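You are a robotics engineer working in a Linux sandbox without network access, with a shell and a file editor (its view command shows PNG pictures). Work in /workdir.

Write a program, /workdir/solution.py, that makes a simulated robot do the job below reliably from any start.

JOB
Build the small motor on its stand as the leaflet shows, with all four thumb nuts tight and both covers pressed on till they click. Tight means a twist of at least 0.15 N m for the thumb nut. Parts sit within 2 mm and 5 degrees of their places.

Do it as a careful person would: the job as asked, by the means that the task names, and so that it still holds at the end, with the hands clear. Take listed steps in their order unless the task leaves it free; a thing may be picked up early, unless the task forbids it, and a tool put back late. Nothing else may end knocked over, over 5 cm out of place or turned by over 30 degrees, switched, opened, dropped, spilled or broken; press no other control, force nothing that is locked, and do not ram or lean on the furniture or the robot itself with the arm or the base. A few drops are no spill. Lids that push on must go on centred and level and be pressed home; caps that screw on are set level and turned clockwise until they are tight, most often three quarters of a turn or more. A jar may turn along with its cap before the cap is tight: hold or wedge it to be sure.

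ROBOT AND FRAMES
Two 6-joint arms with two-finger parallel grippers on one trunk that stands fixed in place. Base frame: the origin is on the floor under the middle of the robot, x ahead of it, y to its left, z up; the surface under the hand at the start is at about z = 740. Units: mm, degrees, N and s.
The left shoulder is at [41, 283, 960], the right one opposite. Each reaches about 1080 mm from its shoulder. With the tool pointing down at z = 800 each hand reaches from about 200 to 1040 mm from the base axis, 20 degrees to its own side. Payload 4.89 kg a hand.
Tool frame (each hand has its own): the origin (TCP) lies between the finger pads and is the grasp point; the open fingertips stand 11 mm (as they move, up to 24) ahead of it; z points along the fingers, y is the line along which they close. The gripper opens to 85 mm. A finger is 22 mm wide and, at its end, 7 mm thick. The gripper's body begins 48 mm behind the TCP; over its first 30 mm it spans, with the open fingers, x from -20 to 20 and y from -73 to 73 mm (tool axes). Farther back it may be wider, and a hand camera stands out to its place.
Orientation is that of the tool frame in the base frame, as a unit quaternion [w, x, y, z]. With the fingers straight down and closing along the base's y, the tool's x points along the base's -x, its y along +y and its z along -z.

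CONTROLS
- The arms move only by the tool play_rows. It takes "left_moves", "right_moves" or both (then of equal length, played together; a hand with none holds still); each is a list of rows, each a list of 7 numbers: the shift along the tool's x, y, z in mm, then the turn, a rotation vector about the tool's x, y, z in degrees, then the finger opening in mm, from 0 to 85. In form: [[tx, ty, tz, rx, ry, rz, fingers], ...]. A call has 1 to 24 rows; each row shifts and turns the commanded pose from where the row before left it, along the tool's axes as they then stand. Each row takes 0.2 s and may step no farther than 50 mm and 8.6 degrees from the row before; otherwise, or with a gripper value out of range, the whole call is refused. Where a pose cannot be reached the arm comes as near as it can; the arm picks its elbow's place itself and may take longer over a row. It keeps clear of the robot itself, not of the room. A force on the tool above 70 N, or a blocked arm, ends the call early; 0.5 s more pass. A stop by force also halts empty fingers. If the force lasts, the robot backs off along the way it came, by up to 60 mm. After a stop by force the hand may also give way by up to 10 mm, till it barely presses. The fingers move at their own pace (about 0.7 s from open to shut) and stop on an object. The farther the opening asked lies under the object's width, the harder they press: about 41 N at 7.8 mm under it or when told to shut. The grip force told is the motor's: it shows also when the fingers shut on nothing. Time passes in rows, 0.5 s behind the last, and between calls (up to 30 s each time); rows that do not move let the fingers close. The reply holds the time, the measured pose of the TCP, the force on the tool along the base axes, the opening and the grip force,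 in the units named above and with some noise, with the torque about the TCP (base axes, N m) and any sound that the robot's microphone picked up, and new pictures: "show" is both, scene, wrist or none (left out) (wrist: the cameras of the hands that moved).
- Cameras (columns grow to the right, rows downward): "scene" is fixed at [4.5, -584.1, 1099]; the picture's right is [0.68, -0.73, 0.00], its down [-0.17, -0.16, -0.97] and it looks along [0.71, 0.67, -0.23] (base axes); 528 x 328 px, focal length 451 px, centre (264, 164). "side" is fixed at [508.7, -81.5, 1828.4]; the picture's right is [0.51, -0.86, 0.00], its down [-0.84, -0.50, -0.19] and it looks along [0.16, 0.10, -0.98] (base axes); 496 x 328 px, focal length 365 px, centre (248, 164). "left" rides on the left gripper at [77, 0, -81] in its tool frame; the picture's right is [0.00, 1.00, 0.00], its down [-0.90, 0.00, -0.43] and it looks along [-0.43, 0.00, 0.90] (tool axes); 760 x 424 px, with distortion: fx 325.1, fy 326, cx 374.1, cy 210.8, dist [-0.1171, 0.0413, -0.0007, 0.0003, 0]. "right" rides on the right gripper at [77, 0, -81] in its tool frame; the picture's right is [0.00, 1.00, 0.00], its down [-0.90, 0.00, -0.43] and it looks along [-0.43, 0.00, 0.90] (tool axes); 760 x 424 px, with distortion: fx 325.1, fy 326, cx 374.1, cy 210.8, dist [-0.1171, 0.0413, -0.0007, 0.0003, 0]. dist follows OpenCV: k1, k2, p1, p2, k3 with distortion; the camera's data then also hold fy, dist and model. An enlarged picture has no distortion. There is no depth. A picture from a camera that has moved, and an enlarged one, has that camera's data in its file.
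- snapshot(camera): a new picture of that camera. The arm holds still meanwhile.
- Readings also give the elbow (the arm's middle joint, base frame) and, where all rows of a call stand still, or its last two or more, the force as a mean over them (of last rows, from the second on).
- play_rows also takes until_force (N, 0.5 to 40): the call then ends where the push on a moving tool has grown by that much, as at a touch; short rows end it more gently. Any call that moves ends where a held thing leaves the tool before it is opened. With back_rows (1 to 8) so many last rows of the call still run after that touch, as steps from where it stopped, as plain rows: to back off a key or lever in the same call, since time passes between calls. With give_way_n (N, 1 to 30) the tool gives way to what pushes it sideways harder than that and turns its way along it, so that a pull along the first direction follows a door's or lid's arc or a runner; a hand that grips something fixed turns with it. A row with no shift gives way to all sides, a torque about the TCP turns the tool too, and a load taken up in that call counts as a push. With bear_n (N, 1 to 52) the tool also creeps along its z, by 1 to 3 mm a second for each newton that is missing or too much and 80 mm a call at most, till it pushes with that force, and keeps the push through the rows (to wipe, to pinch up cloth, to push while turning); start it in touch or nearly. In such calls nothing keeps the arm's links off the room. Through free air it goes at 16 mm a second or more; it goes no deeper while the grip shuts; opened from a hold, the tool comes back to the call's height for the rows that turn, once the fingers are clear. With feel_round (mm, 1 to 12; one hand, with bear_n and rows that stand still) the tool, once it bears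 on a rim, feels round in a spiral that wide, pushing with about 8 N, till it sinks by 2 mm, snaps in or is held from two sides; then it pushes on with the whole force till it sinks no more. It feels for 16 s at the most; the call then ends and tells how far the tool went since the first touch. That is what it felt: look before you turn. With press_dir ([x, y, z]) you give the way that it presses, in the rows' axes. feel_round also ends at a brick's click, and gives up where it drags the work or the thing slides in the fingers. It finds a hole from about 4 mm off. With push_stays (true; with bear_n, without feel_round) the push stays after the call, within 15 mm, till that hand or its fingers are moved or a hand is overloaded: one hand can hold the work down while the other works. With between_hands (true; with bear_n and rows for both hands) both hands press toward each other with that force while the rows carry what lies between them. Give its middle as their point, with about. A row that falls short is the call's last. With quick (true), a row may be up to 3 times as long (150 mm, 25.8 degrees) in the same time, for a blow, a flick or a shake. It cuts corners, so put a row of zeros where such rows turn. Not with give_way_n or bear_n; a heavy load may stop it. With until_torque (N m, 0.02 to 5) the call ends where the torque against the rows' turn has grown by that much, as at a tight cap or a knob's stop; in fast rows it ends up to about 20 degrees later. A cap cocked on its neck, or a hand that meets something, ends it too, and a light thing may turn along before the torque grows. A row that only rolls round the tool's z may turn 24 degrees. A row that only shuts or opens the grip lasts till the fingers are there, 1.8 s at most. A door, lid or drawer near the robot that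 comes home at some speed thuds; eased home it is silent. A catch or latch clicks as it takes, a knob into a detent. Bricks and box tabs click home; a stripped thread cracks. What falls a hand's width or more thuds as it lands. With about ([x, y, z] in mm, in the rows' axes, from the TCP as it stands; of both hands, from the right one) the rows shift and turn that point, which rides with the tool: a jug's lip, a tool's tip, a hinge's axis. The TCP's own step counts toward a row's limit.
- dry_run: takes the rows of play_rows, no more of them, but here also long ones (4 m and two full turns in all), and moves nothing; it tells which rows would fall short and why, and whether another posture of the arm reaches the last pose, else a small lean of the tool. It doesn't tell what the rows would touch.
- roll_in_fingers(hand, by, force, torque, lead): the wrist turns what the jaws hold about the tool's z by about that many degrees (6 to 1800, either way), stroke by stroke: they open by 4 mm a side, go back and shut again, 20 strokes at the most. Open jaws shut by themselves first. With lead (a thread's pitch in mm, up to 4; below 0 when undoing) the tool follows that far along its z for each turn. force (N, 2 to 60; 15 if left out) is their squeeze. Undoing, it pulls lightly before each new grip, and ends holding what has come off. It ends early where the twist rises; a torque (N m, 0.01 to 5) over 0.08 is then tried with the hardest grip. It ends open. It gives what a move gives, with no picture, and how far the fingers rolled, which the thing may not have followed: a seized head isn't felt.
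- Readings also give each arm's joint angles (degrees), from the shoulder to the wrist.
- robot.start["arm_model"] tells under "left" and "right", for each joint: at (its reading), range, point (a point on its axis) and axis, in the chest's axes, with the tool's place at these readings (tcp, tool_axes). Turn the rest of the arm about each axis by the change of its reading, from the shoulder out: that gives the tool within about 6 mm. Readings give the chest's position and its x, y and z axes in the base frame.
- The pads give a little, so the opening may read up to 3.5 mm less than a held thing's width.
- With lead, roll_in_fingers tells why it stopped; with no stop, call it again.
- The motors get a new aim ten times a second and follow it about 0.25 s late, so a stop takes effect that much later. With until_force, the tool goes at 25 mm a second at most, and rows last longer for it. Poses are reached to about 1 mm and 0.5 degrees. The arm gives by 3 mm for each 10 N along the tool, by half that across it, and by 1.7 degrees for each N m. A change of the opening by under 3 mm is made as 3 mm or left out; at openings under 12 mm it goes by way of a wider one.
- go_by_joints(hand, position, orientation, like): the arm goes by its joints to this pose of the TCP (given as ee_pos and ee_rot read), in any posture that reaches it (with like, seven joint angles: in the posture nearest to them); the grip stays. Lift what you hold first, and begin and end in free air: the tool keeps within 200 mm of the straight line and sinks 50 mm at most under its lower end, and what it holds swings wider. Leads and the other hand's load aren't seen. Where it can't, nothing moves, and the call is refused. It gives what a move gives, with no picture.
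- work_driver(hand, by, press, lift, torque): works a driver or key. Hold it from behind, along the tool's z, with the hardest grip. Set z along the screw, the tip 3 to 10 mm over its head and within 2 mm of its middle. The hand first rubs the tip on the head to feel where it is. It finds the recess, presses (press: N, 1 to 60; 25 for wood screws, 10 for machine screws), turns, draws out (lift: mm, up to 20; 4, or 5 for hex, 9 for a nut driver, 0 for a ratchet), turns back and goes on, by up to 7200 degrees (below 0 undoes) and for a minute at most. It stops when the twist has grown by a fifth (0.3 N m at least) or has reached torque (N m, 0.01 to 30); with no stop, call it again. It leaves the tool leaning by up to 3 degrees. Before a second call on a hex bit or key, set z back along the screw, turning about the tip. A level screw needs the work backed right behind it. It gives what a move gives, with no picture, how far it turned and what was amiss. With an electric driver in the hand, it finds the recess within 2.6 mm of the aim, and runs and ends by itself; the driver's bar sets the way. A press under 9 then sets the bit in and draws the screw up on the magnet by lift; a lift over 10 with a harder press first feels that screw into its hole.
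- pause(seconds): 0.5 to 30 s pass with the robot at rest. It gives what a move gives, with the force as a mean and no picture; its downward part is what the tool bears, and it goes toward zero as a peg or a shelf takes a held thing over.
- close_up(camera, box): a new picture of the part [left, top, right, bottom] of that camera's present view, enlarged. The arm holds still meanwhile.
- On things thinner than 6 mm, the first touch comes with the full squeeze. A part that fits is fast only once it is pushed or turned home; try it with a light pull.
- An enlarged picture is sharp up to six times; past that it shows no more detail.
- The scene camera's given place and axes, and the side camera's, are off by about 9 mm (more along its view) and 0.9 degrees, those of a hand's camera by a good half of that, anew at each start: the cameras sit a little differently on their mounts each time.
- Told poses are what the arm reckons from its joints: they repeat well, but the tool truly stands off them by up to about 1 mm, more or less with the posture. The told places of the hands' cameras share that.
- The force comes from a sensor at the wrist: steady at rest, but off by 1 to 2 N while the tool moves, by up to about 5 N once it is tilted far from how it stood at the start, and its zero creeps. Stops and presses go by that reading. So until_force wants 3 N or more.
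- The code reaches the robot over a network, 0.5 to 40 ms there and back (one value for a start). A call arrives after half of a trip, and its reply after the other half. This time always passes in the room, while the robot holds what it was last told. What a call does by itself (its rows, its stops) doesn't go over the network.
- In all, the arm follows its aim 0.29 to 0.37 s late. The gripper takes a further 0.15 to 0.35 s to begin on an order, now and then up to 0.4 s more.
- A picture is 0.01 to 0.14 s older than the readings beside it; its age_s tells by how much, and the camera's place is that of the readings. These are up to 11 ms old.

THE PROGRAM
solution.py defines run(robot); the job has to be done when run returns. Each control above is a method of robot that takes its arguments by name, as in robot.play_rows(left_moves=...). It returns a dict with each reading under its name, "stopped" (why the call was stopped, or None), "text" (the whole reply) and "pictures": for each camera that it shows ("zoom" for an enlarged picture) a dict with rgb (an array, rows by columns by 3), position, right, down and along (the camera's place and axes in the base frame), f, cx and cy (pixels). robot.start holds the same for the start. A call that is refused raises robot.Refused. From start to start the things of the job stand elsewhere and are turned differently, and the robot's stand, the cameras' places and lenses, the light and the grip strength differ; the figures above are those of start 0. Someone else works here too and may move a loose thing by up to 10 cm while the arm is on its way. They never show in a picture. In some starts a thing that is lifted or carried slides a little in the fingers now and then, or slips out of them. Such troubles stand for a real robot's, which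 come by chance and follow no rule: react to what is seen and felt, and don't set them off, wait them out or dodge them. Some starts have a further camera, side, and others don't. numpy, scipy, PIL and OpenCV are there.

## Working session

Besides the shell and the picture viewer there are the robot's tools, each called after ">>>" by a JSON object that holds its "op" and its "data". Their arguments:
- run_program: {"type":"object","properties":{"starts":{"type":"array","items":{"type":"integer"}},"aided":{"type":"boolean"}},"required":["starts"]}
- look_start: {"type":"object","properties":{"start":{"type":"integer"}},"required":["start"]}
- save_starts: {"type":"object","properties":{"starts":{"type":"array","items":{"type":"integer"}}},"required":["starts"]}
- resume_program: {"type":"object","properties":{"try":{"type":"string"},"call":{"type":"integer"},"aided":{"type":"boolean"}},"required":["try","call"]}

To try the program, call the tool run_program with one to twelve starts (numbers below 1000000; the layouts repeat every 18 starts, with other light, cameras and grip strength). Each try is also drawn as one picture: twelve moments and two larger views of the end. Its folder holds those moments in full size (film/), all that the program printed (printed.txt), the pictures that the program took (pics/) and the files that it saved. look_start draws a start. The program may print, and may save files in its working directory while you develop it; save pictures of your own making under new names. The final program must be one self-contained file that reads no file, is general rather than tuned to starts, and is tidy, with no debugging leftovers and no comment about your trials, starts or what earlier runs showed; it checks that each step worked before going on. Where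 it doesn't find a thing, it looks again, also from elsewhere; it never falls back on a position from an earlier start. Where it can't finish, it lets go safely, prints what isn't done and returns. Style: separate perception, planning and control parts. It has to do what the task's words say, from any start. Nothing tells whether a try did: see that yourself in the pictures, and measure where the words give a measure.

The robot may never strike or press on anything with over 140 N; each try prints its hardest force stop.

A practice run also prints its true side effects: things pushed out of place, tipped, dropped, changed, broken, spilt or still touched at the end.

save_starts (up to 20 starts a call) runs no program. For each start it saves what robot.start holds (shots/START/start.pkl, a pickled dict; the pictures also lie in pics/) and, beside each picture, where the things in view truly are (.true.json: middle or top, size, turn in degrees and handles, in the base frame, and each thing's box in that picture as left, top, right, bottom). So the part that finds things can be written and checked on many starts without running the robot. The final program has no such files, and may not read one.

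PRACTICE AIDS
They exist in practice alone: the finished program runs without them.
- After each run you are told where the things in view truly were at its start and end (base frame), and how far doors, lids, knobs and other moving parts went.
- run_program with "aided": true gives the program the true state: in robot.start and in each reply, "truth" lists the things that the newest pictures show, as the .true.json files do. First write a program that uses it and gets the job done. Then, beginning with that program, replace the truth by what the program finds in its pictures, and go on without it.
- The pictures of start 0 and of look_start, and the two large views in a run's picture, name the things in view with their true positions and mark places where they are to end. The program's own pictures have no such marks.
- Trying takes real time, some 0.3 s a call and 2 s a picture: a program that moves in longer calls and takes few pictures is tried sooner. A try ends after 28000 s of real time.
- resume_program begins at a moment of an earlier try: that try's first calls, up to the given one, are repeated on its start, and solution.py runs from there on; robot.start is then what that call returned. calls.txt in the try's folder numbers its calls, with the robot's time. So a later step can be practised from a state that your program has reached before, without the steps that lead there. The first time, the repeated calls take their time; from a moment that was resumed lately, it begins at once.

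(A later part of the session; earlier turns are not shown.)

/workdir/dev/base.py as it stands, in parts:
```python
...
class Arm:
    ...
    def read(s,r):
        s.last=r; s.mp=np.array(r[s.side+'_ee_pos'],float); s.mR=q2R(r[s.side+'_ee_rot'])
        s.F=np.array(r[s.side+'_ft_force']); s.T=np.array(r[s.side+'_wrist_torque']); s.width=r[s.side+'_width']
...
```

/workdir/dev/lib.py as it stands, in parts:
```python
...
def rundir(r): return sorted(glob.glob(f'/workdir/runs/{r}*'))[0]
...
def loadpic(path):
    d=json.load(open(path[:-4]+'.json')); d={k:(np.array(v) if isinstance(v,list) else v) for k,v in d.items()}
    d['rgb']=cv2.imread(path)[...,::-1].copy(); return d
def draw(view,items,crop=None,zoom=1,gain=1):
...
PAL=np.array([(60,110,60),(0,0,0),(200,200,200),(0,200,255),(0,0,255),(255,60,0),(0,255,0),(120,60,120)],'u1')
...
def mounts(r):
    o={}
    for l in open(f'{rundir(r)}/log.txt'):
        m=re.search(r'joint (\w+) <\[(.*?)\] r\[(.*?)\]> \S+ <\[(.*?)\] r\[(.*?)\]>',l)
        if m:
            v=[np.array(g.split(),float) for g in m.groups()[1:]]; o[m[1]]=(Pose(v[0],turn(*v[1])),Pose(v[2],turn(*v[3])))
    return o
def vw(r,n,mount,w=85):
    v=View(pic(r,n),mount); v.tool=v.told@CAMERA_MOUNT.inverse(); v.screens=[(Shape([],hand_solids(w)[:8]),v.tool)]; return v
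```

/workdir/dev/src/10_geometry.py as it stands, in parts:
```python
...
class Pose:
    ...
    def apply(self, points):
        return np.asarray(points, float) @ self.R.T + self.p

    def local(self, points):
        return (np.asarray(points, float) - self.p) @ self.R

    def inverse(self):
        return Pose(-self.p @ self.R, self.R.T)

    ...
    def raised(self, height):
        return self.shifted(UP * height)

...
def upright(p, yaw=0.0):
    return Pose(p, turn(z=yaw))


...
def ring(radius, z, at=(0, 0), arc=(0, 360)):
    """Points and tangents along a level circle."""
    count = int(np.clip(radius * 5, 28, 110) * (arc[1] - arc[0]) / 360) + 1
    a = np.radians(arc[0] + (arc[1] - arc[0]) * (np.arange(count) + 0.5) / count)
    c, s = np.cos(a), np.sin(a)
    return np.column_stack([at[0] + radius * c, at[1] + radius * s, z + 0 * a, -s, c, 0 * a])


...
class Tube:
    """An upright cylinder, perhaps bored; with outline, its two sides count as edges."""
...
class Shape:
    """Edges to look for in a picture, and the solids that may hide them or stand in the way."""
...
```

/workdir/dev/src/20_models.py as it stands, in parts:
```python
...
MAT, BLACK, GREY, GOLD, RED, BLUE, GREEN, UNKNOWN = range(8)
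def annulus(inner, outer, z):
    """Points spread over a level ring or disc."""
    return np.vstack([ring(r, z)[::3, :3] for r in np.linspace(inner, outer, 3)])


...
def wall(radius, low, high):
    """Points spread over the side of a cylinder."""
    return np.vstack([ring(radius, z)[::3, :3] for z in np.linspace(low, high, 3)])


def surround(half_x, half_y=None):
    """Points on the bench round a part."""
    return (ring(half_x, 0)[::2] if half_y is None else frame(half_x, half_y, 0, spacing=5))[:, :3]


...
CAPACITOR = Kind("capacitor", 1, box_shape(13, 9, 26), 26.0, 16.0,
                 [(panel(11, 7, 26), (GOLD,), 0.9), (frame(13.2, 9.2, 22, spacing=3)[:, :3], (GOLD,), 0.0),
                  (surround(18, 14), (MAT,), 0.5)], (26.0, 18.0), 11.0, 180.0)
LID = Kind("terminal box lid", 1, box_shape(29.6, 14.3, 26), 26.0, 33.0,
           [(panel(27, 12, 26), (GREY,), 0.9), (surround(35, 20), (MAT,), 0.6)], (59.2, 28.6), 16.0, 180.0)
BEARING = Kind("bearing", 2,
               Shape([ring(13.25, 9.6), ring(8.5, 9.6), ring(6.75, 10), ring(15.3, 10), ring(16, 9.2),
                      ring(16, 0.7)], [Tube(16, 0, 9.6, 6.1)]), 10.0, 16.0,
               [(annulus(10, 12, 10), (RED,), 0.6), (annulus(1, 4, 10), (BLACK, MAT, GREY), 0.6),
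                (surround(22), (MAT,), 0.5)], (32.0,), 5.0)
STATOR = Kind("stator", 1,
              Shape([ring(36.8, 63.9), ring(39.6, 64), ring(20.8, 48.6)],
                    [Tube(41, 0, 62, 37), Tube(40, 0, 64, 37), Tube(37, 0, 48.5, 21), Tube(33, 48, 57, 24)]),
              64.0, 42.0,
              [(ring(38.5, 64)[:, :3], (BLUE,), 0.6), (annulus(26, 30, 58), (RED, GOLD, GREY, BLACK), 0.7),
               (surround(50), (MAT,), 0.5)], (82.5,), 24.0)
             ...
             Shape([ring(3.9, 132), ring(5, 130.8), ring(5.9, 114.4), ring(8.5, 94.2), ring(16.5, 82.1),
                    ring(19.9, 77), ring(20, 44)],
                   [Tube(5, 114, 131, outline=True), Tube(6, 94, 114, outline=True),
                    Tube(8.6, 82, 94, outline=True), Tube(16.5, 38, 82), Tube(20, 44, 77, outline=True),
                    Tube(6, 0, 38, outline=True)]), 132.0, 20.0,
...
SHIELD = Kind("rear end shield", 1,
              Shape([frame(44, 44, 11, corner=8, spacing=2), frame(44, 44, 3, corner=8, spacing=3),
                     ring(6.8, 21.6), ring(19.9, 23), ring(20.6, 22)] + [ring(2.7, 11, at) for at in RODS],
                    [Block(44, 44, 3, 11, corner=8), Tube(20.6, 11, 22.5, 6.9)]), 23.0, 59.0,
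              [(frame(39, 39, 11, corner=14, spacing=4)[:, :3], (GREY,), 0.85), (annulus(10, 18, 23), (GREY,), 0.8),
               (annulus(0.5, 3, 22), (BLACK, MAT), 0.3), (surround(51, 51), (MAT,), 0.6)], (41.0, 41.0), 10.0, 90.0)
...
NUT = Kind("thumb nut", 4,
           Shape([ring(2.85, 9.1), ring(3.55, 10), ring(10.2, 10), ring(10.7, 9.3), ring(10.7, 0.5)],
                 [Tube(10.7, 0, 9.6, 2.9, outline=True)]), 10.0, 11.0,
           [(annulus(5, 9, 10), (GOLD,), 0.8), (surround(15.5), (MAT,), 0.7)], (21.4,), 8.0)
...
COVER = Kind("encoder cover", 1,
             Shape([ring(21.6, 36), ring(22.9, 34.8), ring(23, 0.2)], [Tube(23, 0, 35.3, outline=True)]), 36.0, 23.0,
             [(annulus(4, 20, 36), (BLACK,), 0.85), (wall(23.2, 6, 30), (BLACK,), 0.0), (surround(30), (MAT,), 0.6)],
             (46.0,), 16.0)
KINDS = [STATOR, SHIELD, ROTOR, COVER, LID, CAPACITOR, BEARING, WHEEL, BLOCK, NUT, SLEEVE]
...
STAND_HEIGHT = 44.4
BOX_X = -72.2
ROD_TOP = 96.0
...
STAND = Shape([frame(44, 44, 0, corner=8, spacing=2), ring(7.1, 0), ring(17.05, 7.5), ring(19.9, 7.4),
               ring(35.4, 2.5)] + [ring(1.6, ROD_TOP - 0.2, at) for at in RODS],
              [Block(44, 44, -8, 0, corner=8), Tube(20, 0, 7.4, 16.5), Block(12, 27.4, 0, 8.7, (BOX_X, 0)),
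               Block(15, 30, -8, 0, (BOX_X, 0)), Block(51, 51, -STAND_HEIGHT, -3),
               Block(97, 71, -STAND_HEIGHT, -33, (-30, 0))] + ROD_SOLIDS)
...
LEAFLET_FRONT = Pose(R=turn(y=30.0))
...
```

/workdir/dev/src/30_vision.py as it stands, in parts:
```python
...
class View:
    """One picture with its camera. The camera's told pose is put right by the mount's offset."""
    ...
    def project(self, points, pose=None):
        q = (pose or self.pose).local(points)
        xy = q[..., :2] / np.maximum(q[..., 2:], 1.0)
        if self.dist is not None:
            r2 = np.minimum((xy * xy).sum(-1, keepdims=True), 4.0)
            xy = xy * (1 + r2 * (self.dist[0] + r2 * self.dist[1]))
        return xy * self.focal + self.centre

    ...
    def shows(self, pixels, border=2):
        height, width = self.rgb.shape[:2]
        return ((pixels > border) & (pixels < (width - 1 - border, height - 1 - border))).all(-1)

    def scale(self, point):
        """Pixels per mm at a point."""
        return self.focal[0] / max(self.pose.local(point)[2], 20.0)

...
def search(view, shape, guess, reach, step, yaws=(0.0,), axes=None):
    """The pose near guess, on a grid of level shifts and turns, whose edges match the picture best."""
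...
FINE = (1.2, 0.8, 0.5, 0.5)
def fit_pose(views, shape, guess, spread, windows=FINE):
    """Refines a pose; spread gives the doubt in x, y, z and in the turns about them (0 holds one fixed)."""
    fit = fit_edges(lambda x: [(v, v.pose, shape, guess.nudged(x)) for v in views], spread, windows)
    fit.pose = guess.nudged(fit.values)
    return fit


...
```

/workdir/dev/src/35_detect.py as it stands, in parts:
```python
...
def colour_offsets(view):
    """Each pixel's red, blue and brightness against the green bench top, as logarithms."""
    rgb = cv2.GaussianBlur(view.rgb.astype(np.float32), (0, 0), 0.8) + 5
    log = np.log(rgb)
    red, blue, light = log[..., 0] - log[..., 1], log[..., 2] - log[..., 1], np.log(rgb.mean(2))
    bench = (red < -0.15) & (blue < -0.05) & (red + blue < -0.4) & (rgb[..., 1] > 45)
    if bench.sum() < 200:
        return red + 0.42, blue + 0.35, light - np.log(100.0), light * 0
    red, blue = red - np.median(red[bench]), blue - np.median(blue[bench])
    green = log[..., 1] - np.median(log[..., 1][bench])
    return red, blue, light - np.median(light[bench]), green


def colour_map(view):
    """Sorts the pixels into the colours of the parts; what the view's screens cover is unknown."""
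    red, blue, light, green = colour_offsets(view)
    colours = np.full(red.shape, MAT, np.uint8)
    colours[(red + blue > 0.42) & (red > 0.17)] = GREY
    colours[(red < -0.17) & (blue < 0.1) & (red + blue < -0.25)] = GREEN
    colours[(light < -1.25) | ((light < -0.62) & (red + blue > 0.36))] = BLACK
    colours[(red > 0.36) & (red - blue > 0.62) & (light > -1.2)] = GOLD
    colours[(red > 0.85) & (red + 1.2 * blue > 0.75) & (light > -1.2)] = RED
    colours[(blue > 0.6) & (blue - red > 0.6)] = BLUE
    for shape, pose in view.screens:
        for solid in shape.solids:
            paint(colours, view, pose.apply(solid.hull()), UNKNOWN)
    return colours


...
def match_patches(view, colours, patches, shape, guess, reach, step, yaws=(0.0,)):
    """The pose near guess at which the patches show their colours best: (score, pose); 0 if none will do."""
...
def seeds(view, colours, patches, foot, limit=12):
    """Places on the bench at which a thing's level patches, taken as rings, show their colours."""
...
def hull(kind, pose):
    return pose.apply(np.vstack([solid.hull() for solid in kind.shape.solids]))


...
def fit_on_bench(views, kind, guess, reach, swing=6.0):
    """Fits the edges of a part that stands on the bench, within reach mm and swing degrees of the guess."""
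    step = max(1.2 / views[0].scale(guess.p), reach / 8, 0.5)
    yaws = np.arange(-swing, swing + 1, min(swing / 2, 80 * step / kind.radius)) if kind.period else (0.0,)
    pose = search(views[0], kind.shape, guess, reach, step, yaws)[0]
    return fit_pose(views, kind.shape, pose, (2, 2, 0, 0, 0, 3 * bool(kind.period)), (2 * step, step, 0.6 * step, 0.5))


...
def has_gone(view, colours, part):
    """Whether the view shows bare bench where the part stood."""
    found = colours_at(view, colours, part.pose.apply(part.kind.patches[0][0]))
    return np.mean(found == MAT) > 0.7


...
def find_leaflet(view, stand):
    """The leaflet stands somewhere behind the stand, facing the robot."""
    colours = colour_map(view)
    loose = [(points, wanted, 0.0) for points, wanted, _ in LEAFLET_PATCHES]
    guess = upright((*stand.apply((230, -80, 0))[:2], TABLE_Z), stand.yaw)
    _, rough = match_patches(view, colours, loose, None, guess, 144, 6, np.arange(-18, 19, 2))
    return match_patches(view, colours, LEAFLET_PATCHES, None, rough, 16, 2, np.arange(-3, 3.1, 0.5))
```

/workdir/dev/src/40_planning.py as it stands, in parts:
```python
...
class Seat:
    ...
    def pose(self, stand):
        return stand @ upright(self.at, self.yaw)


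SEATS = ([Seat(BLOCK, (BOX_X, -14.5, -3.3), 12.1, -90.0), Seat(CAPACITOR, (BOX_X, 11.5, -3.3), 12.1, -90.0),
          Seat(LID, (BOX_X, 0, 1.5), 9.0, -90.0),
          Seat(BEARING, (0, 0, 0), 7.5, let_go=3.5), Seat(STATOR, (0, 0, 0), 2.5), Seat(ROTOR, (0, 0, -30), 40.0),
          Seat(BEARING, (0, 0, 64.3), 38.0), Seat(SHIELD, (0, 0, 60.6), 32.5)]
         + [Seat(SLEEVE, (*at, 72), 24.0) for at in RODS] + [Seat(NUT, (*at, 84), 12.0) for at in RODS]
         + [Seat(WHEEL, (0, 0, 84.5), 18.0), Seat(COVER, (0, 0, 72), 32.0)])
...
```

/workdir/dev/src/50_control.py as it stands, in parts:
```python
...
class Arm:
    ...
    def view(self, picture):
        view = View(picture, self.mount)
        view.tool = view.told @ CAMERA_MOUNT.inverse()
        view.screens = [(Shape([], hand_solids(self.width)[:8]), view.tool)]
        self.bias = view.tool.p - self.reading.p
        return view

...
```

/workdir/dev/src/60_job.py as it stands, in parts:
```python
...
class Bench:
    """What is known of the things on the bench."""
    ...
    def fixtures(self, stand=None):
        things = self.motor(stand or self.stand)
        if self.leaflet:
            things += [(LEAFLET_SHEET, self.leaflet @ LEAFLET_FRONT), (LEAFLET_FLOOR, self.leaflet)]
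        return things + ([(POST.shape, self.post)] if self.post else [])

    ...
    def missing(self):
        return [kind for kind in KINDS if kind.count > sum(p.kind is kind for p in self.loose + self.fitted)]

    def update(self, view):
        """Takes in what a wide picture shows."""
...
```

View /workdir/v/m.png

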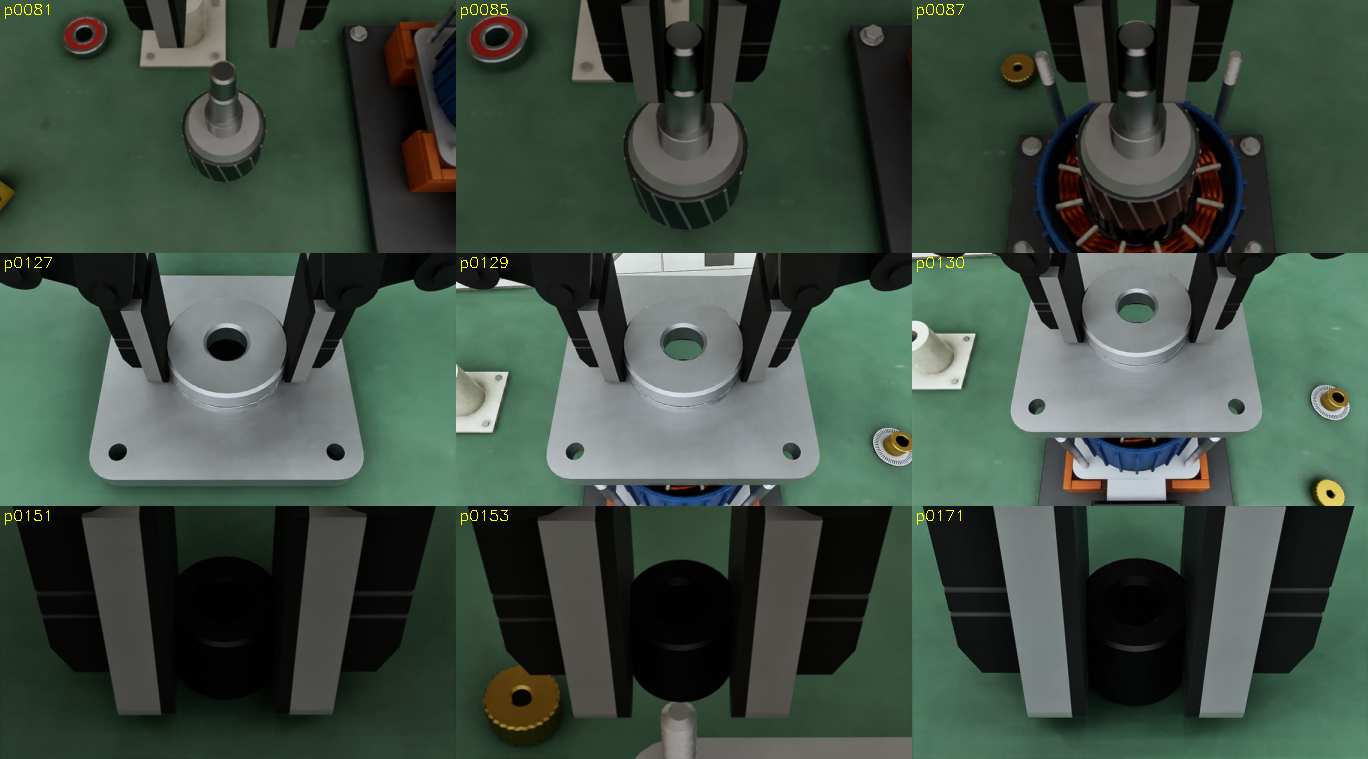

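```bash
cd /workdir && python3 - <<'E'
p='dev/src/20_models.py'; s=open(p).read()
s=s.replace("Shape([ring(36.8, 63.9), ring(39.6, 64), ring(20.8, 48.6)],\n                    [Tube(41, 0, 62, 37), Tube(40, 0, 64, 37), Tube(37, 0, 48.5, 21), Tube(33, 48, 57, 24)]),",
"Shape([ring(37, 62.7), ring(39.7, 63), ring(20.4, 46)],\n                    [Tube(41, 0, 60, 37.2), Tube(39.8, 0, 62.8, 37.2), Tube(37, 0, 46, 20.5), Tube(33, 46, 57, 24)]),")
s=s.replace("Shape([ring(21.6, 36), ring(22.9, 34.8), ring(23, 0.2)], [Tube(23, 0, 35.3, outline=True)]), 36.0, 23.0,","Shape([ring(21.9, 36.3), ring(23.45, 34.8), ring(23.45, 0.6)], [Tube(23.45, 0.5, 35, outline=True)]),\n             36.0, 23.5,").replace("wall(23.2, 6, 30)","wall(23.7, 6, 30)").replace("(46.0,), 16.0)","(46.9,), 16.0)")
s=s.replace("ring(19.9, 77), ring(20, 44)]","ring(20, 76), ring(19.9, 45)]").replace("Tube(20, 44, 77, outline=True)","Tube(20, 45, 76, outline=True)")
open(p,'w').write(s)
E
cat > dev/t_mod3.py <<'E'
from lib import *
ims=[]
def rel(r,n,side,seats,src=None,base=STAND,hide=()):
    m,st=mounts(src or r)[side]; v=vw(r,n,m,WID)
    sc=list(v.screens); things=[(s.kind.shape,s.pose(st)) for s in seats+list(hide)]
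    v.screens=sc+things
    if base is STAND: f=fit_pose([v],STAND,st,(2,2,1,1,2,1),(3,2)+FINE); st2=f.pose
    else:
        f=fit_pose([v],SHIELD.shape,SEATS[7].pose(st),(2,2,.5,0,0,1),(2,)+FINE); st2=f.pose@upright(SEATS[7].at).inverse()
    print(r,n,'stand',f.values,f.support,f.count)
    items=[]
    for s in seats:
        v.screens=sc+[(t.kind.shape,t.pose(st2)) for t in seats if t is not s]+[(STAND,st2)]
        for sp in ((2,2,2,0,0,2),(2,2,0,0,0,2)):
            g=fit_pose([v],s.kind.shape,s.pose(st2),sp,(3,2)+FINE); print('   ',s.kind.name,st2.local(g.pose.p),g.values[5],g.support,g.count)
        items.append((s.kind.shape,g.pose))
    ims.append(draw(v,items,None,1,1.3)[::-1,::-1][:420,:760])
WID=26
rel('016_start1',48,'left',SEATS[:1]); rel('016_start5',52,'left',SEATS[:1]); rel('016_start1',67,'left',SEATS[:2])
WID=85
rel('016_start1',88,'left',SEATS[2:3]); rel('016_start1',97,'left',SEATS[2:3])
WID=55; rel('017',297,'right',SEATS[-1:],'016_start10',None)
WID=0; rel('017',304,'right',SEATS[-1:],'016_start10',None)
WID=26; rel('017',280,'right',SEATS[-2:-1],'016_start10',None)
cv2.imwrite('/workdir/v/m.png',cv2.resize(np.vstack([np.hstack(ims[i:i+2]) for i in (0,2,4,6)]),None,fx=.7,fy=.7,interpolation=cv2.INTER_AREA))
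E
cd dev && python3 t_mod3.py; grep -E "press|felt|shield|top" ../runs/01[45]*/log.txt | cut -c1-200 | head -30
```

```text
016_start1 48 stand [-0.5  -0.67  0.13  0.    0.05  0.06] 0.7638376383763837 271
    terminal block [-72.06 -13.49  -4.42] -0.2847700771918835 0.817258883248731 197
    terminal block [-71.99 -13.96  -3.3 ] -0.08652989285719495 0.7918781725888325 197
016_start5 52 stand [-0.53 -0.33  0.24 -0.03  0.08  0.13] 0.802158273381295 278
    terminal block [-71.84 -13.53  -4.44] 0.17240879567124567 0.8247422680412371 194
    terminal block [-71.78 -13.97  -3.3 ] 0.370192316511804 0.7835051546391752 194
016_start1 67 stand [-0.38 -0.17 -0.37  0.    0.07 -0.09] 0.8391167192429022 317
    terminal block [-72.26 -13.68  -4.67] -0.6178314089246351 0.8469945355191257 183
    terminal block [-72.17 -14.05  -3.3 ] -0.45570164984925526 0.825136612021858 183
    capacitor [-71.78  11.36  -2.75] -0.2293845826219802 0.7230769230769231 130
    capacitor [-71.74  11.57  -3.3 ] -0.33088787816648924 0.751937984496124 129
016_start1 88 stand [-0.15 -0.41  1.42 -0.25 -0.87 -0.09] 0.5181208053691275 745
    terminal box lid [-72.6    0.44   0.09] 0.19728897934206735 0.6361111111111111 360
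    terminal box lid [-72.19   0.86   1.5 ] 0.13749637782873653 0.6194444444444445 360
016_start1 97 stand [-0.37  0.3  -0.26 -0.01 -0.06 -0.1 ] 0.8487282463186078 747
    terminal box lid [-71.81   0.13   0.79] 0.19432538046817593 0.7638888888888888 360
    terminal box lid [-71.65   0.34   1.5 ] 0.27401701164684933 0.7722222222222223 360
017 297 stand [ 0.4  -0.38  0.15  0.    0.    0.06] 0.5825688073394495 218
    encoder cover [-0.03 -0.23 72.85] -6.74670301292202e-05 0.9162790697674419 215
    encoder cover [ 0.33 -0.24 72.  ] -0.003727206740052522 0.8215962441314554 213
017 304 stand [ 0.08 -0.39  0.05  0.    0.    0.06] 0.5986622073578596 299
    encoder cover [-0.06  0.04 71.57] -0.00027764324862167235 0.8847736625514403 243
    encoder cover [-0.22  0.05 72.  ] 0.0035367372710294726 0.8760330578512396 242
017 280 stand [0.01 0.36 0.49 0.   0.   0.08] 0.6342857142857142 350
    encoder wheel [ 0.91  0.18 83.33] 0.0005509458418155791 0.7984790874524715 263
    encoder wheel [ 0.35  0.2  84.5 ] 0.0036794103285075572 0.7946768060836502 263
../runs/014_start1/log.txt:[85]    shield [ 0.15 -0.26  0.39 -0.06 -0.91 -0.06] 0.97
../runs/014_start1/log.txt:[89]    shield [ 0.1  -0.28  0.06  0.01 -1.06 -0.03] 0.81
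../runs/014_start1/log.txt:[93]    shield [-0.79 -0.26 -0.24  0.03 -1.21  0.04] 0.89
../runs/014_start1/log.txt:[97]    shield [-0.84 -0.12 -0.27  0.09 -0.94 -0.05] 1.00
../runs/014_start1/log.txt:[101]    shield [-1.   -0.19 -0.34  0.14 -1.14 -0.08] 0.92
../runs/014_start1/log.txt:[104]    shield [-0.94 -0.02 -0.38  0.06 -1.12 -0.05] 1.00
../runs/014_start1/log.txt:[106]    shield [ 2.52  0.24  0.37  0.16  0.69 -0.32] 0.88
../runs/014_start1/log.txt:[109]    shield [ 3.84 -0.32  2.18 -0.16 -2.18 -0.14] 0.49
../runs/015_start1/log.txt:[103]    shield [ 2.08 -0.2   2.75  0.01 -3.86 -0.02] 0.73 481
```

```bash
cd /workdir && cat > dev/t_sv.py <<'E'
from lib import *
import time
def survey(r):
    M=mounts(r); txt=open(f'{rundir(r)}/replies.txt').read()
    ns=[int(n) for n in re.findall(r'\[(\d+)\] close_up real=\S+ camera=\w+ box=\[140, 0, 620, 268\]',txt)][:6]
    sides=re.findall(r'close_up real=\S+ camera=(\w+) box=\[140, 0, 620, 268\]',txt)[:6]
    b=Bench(); b.stand=M['left'][1]
    m=re.search(r'leaflet \S+ \[(.*?)\] (\S+)',open(f'{rundir(r)}/log.txt').read())
    b.leaflet=upright(b.stand.apply(np.array(m[1].split(),float)),float(m[2]))
    return b,[vw(r,n,M[s][0]) for n,s in zip(ns,sides)],ns
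if __name__=='__main__':
  ims=[]
  for r,kind,p in (('016_start10',NUT,(648,-101)),('016_start13',NUT,(725,-166)),('016_start3',NUT,(692,-117)),('016_start5',COVER,(617,-14)),('013_start2',CAPACITOR,(878,391)),('013_start2',NUT,(752,-39))):
    b,vs,ns=survey(r); pose=upright((*p,740))
    for v,n in zip(vs,ns):
        v.screens+=b.fixtures(); sh=v.shows(v.project(hull(kind,pose))).mean()
        if sh>.5:
            c=colour_map(v); sd=seeds(v,c,kind.patches,740); d=np.linalg.norm(sd-pose.p,axis=1) if len(sd) else [99]
            sc,q=match_patches(v,c,kind.patches,kind.shape,pose,4,1,np.arange(0,kind.period or 1,10.))
            f=fit_on_bench([v],kind,q,4,8)
            print(r,kind.name,n,'shown',round(sh,2),'seeds',len(sd),'nearest',np.min(d).round(1),'patch',round(sc,2),'support',round(f.support,2))
            u=v.project(pose.raised(5).p); h=int(45*v.scale(pose.p))
            ims.append(np.vstack([cv2.resize(cv2.getRectSubPix(i,(2*h,2*h),tuple(map(float,u))),(130,130)) for i in (v.rgb[...,::-1].copy(),PAL[c])]))
  while len(ims)%9: ims.append(ims[0]*0)
  cv2.imwrite('/workdir/v/m.png',np.vstack([np.hstack(ims[i:i+9]) for i in range(0,len(ims),9)]))
E
cd dev && python3 t_sv.py
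```

```text
016_start10 thumb nut 3 shown 1.0 seeds 4 nearest 1.0 patch 1.0 support 0.81
016_start10 thumb nut 8 shown 1.0 seeds 2 nearest 84.4 patch 0.0 support 0.82
016_start10 thumb nut 26 shown 1.0 seeds 4 nearest 2.2 patch 0.93 support 0.76
016_start10 thumb nut 29 shown 1.0 seeds 5 nearest 2.2 patch 0.97 support 0.72
016_start13 thumb nut 3 shown 1.0 seeds 3 nearest 2.2 patch 1.0 support 0.84
016_start13 thumb nut 8 shown 1.0 seeds 2 nearest 192.0 patch 0.0 support 0.9
016_start13 thumb nut 26 shown 0.61 seeds 3 nearest 5.0 patch 1.0 support 0.75
016_start13 thumb nut 29 shown 1.0 seeds 2 nearest 2.2 patch 0.99 support 0.78
016_start3 thumb nut 3 shown 1.0 seeds 5 nearest 1.0 patch 1.0 support 0.8
016_start3 thumb nut 8 shown 0.67 seeds 3 nearest 94.4 patch 0.0 support 0.8
016_start3 thumb nut 29 shown 1.0 seeds 5 nearest 1.0 patch 0.97 support 0.7
016_start5 encoder cover 3 shown 1.0 seeds 0 nearest 99 patch 0.0 support 0.8
016_start5 encoder cover 29 shown 1.0 seeds 0 nearest 99 patch 0.0 support 0.76
013_start2 capacitor 20 shown 1.0 seeds 2 nearest 121.1 patch 0.0 support 0.38
013_start2 capacitor 26 shown 1.0 seeds 4 nearest 18.8 patch 0.0 support 0.39
013_start2 thumb nut 3 shown 1.0 seeds 4 nearest 1.0 patch 1.0 support 0.72
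013_start2 thumb nut 8 shown 1.0 seeds 2 nearest 82.5 patch 0.0 support 0.74
013_start2 thumb nut 26 shown 1.0 seeds 4 nearest 2.2 patch 0.0 support 0.74
013_start2 thumb nut 29 shown 1.0 seeds 3 nearest 1.0 patch 0.97 support 0.76
```

View /workdir/v/m.png

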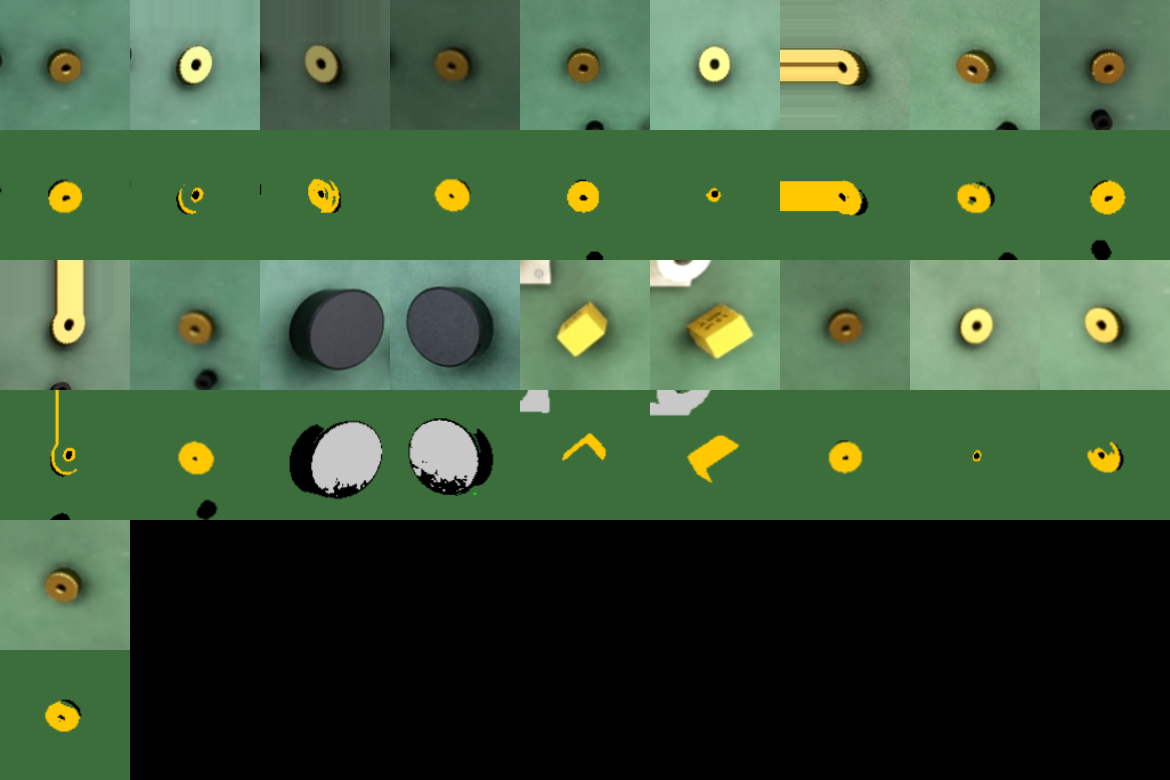

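```bash
cd /workdir && mkdir -p dev/old && cp -r dev/src dev/old/src_016 && python3 - <<'E'
p='dev/src/35_detect.py'; s=open(p).read()
s=s.replace('''    red, blue, light, green = colour_offsets(view)
    colours = np.full(red.shape, MAT, np.uint8)
    colours[(red + blue > 0.42) & (red > 0.17)] = GREY
''','''    red, blue, light = colour_offsets(view)
    glare = view.rgb[..., 0] > 222
    colours = np.full(red.shape, MAT, np.uint8)
    colours[((red + blue > 0.42) & (red > 0.17)) | glare] = GREY
''').replace('''    colours[(red > 0.36) & (red - blue > 0.62) & (light > -1.2)] = GOLD
''','''    colours[((red > 0.36) & (red - blue > 0.62) & (light > -1.2)) | (glare & (red - blue > 0.3))] = GOLD
''').replace("light - np.log(100.0), light * 0","light - np.log(100.0)").replace('''    red, blue = red - np.median(red[bench]), blue - np.median(blue[bench])
    green = log[..., 1] - np.median(log[..., 1][bench])
    return red, blue, light - np.median(light[bench]), green
''','''    return [channel - np.median(channel[bench]) for channel in (red, blue, light)]
''').replace('''    return np.mean(found == MAT) > 0.7
''','''    return np.mean(found == MAT) > 0.7 and fit_on_bench([view], part.kind, part.pose, 3.0).support < 0.4
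''')
open(p,'w').write(s)
p='dev/src/20_models.py'; s=open(p).read()
s=s.replace("[(annulus(4, 20, 36), (BLACK,), 0.85), (wall(23.7, 6, 30), (BLACK,), 0.0), (surround(30), (MAT,), 0.6)],","[(annulus(4, 20, 36), (BLACK, GREY), 0.85), (wall(23.7, 6, 30), (BLACK,), 0.0),\n              (surround(30), (MAT,), 0.6)],")
s=s.replace("BOX_X = -72.2","BOX_X = -72.1")
open(p,'w').write(s)
E
cat > dev/t_sv2.py <<'E'
from t_sv import *
for r in sys.argv[1:]:
    b,vs,ns=survey(r); t=time.process_time()
    for v in vs[2:]+vs[:2]: b.update(v)
    print(r,'missing',[k.name for k in b.missing()],'extra',[(k.name,[(p.pose.p[:2].round().tolist(),round(p.score,2)) for p in b.loose if p.kind is k]) for k in KINDS if sum(p.kind is k for p in b.loose)>k.count],'low',[(p.kind.name,round(p.score,2)) for p in b.loose if p.score<.6],round(time.process_time()-t))
    pickle.dump((b.stand,b.leaflet,b.post,[(p.kind.name,p.pose) for p in b.loose]),open(f'/workdir/dev/map_{r}.pkl','wb'))
E
cd dev; (python3 t_sv2.py 016_start10 016_start13 016_start3 &  python3 t_sv2.py 016_start5 013_start2 016_start1; wait)
```

```text
016_start5 missing ['stator'] extra [] low [] 15
013_start2 missing [] extra [] low [] 13
016_start1 missing [] extra [] low [('bearing', 0.52)] 15
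016_start10 missing [] extra [('terminal box lid', [([496.0, 335.0], 1.0), ([914.0, 330.0], 0.53)])] low [('bearing', 0.55), ('terminal box lid', 0.53)] 14
016_start13 missing [] extra [] low [('spacer sleeve', 0.58)] 17
016_start3 missing [] extra [] low [('stator', 0.6)] 14
```

```bash
cd /workdir/dev && cat > t_sv3.py <<'E'
from t_sv import *
ims=[]
for r,kind,p in (('016_start5',STATOR,(853,475)),('016_start3',STATOR,(714,445)),('016_start1',STATOR,(901,454)),('016_start1',BEARING,(725,296)),('016_start10',BEARING,(762,310)),('016_start10',LID,(914,330))):
    b,vs,ns=survey(r); pose=upright((*p,740))
    for v,n in zip(vs,ns):
        v.screens+=b.fixtures(); sh=v.shows(v.project(hull(kind,pose))).mean()
        if sh>.5:
            c=colour_map(v); sd=seeds(v,c,kind.patches,740); d=np.linalg.norm(sd-pose.p,axis=1) if len(sd) else [99]
            sc,q=match_patches(v,c,kind.patches,kind.shape,pose,4,1,np.arange(0,kind.period or 1,10.))
            f=fit_on_bench([v],kind,q,4,8)
            print(r,kind.name,n,'shown',round(sh,2),'seeds',len(sd),'nearest',np.min(d).round(1),'patch',round(sc,2),'support',round(f.support,2),f.pose.p)
            u=v.project(pose.raised(kind.height/2).p); h=int(2*kind.radius*v.scale(pose.p))
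            ims.append(np.vstack([cv2.resize(cv2.getRectSubPix(i,(2*h,2*h),tuple(map(float,u))),(170,170)) for i in (draw(v,[(kind.shape,f.pose)]),PAL[c])]))
while len(ims)%7: ims.append(ims[0]*0)
cv2.imwrite('/workdir/v/m.png',np.vstack([np.hstack(ims[i:i+7]) for i in range(0,len(ims),7)]))
E
python3 t_sv3.py
```

```text
016_start5 stator 15 shown 0.52 seeds 1 nearest 20.2 patch 0.0 support 0.92 [852.92 475.5  740.  ]
016_start5 stator 20 shown 1.0 seeds 1 nearest 1.4 patch 0.88 support 0.89 [852.19 475.83 740.  ]
016_start3 stator 15 shown 1.0 seeds 1 nearest 5.0 patch 1.0 support 0.67 [715.28 444.93 740.  ]
016_start3 stator 20 shown 0.75 seeds 1 nearest 5.0 patch 1.0 support 0.87 [715.2  444.89 740.  ]
016_start1 stator 20 shown 1.0 seeds 1 nearest 6.4 patch 1.0 support 0.71 [900.58 453.23 740.  ]
016_start1 bearing 15 shown 1.0 seeds 1 nearest 1.0 patch 1.0 support 0.54 [723.38 295.22 740.  ]
016_start1 bearing 20 shown 1.0 seeds 1 nearest 2.2 patch 0.98 support 0.6 [724.73 294.69 740.  ]
016_start1 bearing 26 shown 1.0 seeds 2 nearest 2.2 patch 0.98 support 0.71 [724.84 294.42 740.  ]
016_start1 bearing 29 shown 1.0 seeds 2 nearest 2.2 patch 0.98 support 0.52 [724.11 293.61 740.  ]
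016_start10 bearing 15 shown 0.88 seeds 2 nearest 2.0 patch 0.98 support 0.75 [761.31 308.34 740.  ]
016_start10 bearing 20 shown 1.0 seeds 1 nearest 2.0 patch 1.0 support 0.79 [762.05 308.49 740.  ]
016_start10 bearing 26 shown 1.0 seeds 1 nearest 2.0 patch 0.99 support 0.73 [761.91 307.43 740.  ]
016_start10 bearing 29 shown 1.0 seeds 2 nearest 2.8 patch 0.96 support 0.57 [760.14 306.48 740.  ]
016_start10 terminal box lid 20 shown 1.0 seeds 3 nearest 19.7 patch 1.0 support 0.33 [911.31 329.02 740.  ]
016_start10 terminal box lid 26 shown 1.0 seeds 5 nearest 7.2 patch 0.97 support 0.33 [912.44 328.62 740.  ]
```

View /workdir/v/m.png

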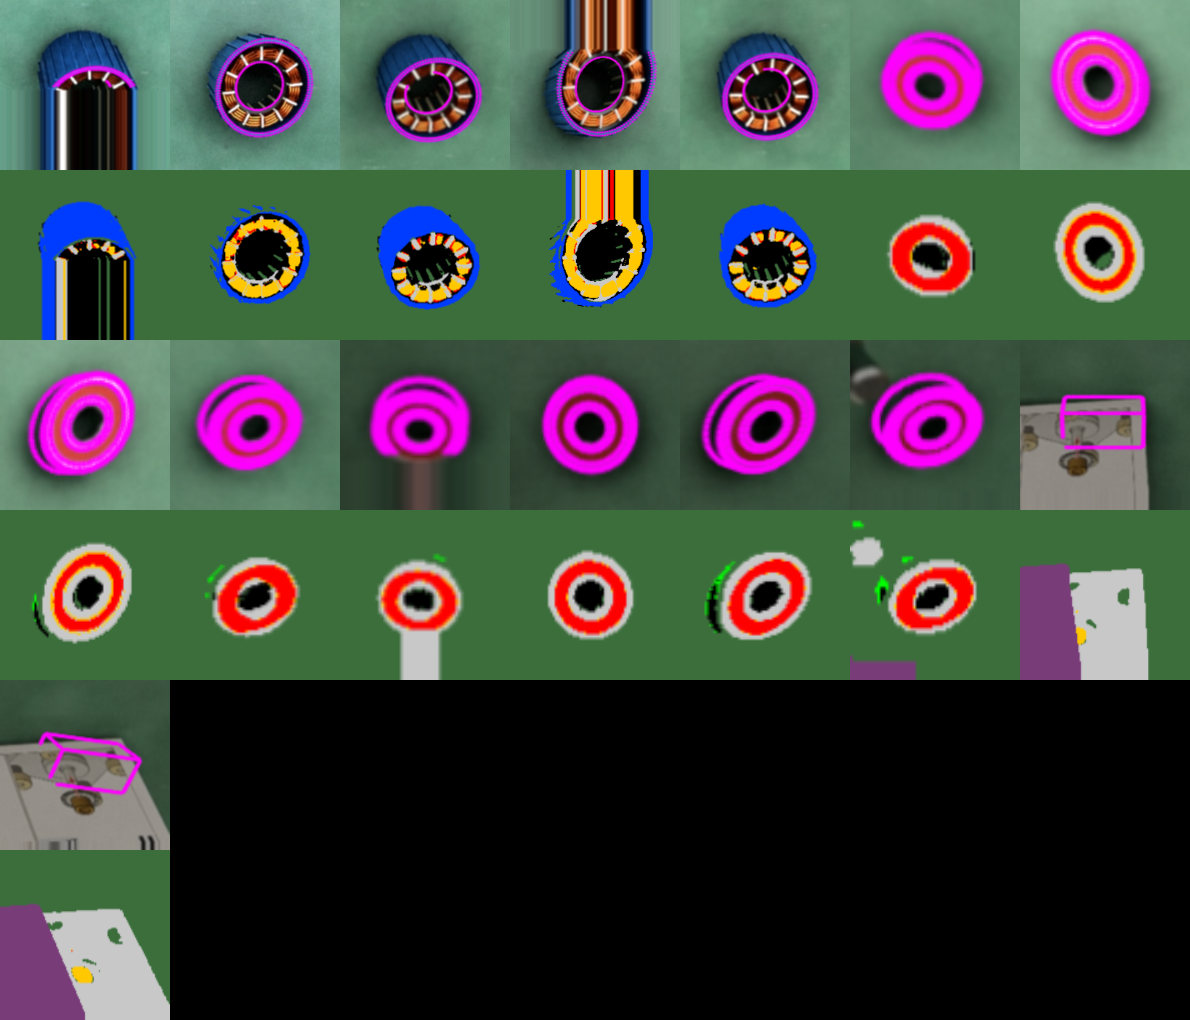

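```bash
cd /workdir/dev && python3 - <<'E'
p='src/20_models.py'; s=open(p).read()
s=s.replace("[(ring(38.5, 64)[:, :3], (BLUE,), 0.6), (annulus(26, 30, 58)","[(ring(38, 62.8)[:, :3], (BLUE,), 0.4), (annulus(26, 30, 58)")
open(p,'w').write(s)
p='src/35_detect.py'; s=open(p).read()
s=s.replace("stand.apply((230, -80, 0))","stand.apply((230, 0, 0))").replace("guess, 144, 6, np.arange(-18, 19, 2))","guess, 216, 6, np.arange(-18, 19, 3))")
open(p,'w').write(s)
E
cat > t_lf.py <<'E'
from lib import *
import time
ST=[(750,100),(750,100),(750,150),(750,50),(850,0),(750,100),(850,200),(750,150),(800,100),(800,100),(700,50),(750,50),(850,200),(750,100),(750,150),(850,0),(850,50),(850,200)]
if __name__=='__main__':
  ims=[]; L={}
  for s in range(18):
    st=upright((*ST[s],784.4)); o=[]
    for cam in ('side','left'):
        v=View(loadpic(f'/workdir/shots/{s}/pics/000_{cam}.png')); t=time.time(); sc,p=find_leaflet(v,st); o.append((round(sc,2),(p.p-st.p)[:2].round().tolist(),round(p.yaw,1)))
        if cam=='side':
            im=v.rgb[...,::-1].copy(); cv2.polylines(im,[v.project((p@LEAFLET_FRONT).apply([(0,-214,0),(0,214,0),(0,214,305),(0,-214,305)])).astype('i4')],True,(255,0,255)); ims.append(im[20:250,130:430]); L[s]=p
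    print(s,o,round(time.time()-t,1))
  pickle.dump(L,open('leaflets.pkl','wb'))
  cv2.imwrite('/workdir/v/m.png',cv2.resize(np.vstack([np.hstack(ims[i:i+6]) for i in range(0,18,6)]),None,fx=.8,fy=.8))
E
python3 t_lf.py; grep -h leaflet ../runs/016*/log.txt
```

```text
0 [(1.0, [200.0, -92.0], -3.0), (0.0, [419.0, 192.0], 3.0)] 1.6
1 [(1.0, [230.0, -47.0], 6.5), (0.8, [230.0, -52.0], 7.0)] 1.7
2 [(1.0, [222.0, 33.0], -1.5), (0.83, [223.0, 16.0], -1.0)] 1.7
3 [(0.99, [207.0, -52.0], 6.0), (0.87, [222.0, -50.0], 3.5)] 1.7
4 [(1.0, [236.0, 42.0], 16.5), (0.0, [248.0, 63.0], 15.0)] 1.6
5 [(1.0, [266.0, 42.0], 7.5), (1.0, [276.0, 46.0], 8.0)] 1.7
6 [(1.0, [240.0, 109.0], 4.0), (0.0, [254.0, 72.0], 15.0)] 1.7
7 [(1.0, [196.0, 110.0], 1.5), (0.88, [201.0, 106.0], 2.5)] 1.6
8 [(0.99, [250.0, -3.0], 9.0), (0.0, [440.0, 206.0], 3.0)] 1.7
9 [(1.0, [248.0, -4.0], -0.5), (0.0, [398.0, -6.0], 15.0)] 1.8
10 [(1.0, [209.0, 96.0], 3.5), (0.9, [204.0, 100.0], 6.0)] 1.7
11 [(1.0, [230.0, 3.0], 5.0), (0.0, [362.0, 210.0], 6.0)] 1.7
12 [(0.99, [230.0, -12.0], 0.0), (0.0, [446.0, 207.0], 6.0)] 1.7
13 [(0.99, [227.0, 96.0], -7.5), (0.83, [228.0, 84.0], -6.5)] 1.8
14 [(1.0, [234.0, -3.0], -0.5), (0.0, [284.0, 210.0], 6.0)] 1.7
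15 [(0.99, [215.0, -119.0], 5.0), (0.0, [410.0, 180.0], 3.0)] 1.8
16 [(0.99, [209.0, -77.0], -7.5), (0.0, [357.0, 191.0], 3.0)] 1.7
17 [(1.0, [228.0, -30.0], 1.0), (0.0, [371.0, -18.0], 3.0)] 1.6
[27] leaflet 1.00 [227.99 -50.   -44.47] 6.98
[27] leaflet 0.85 [217.9   33.99 -43.22] 4.45
[27] leaflet 0.73 [ 274.05 -111.93  -44.04] 16.91
[27] leaflet 1.00 [219.99 -57.   -44.01] 4.99
[27] leaflet 0.99 [219.11  45.99 -43.79] 7.96
```

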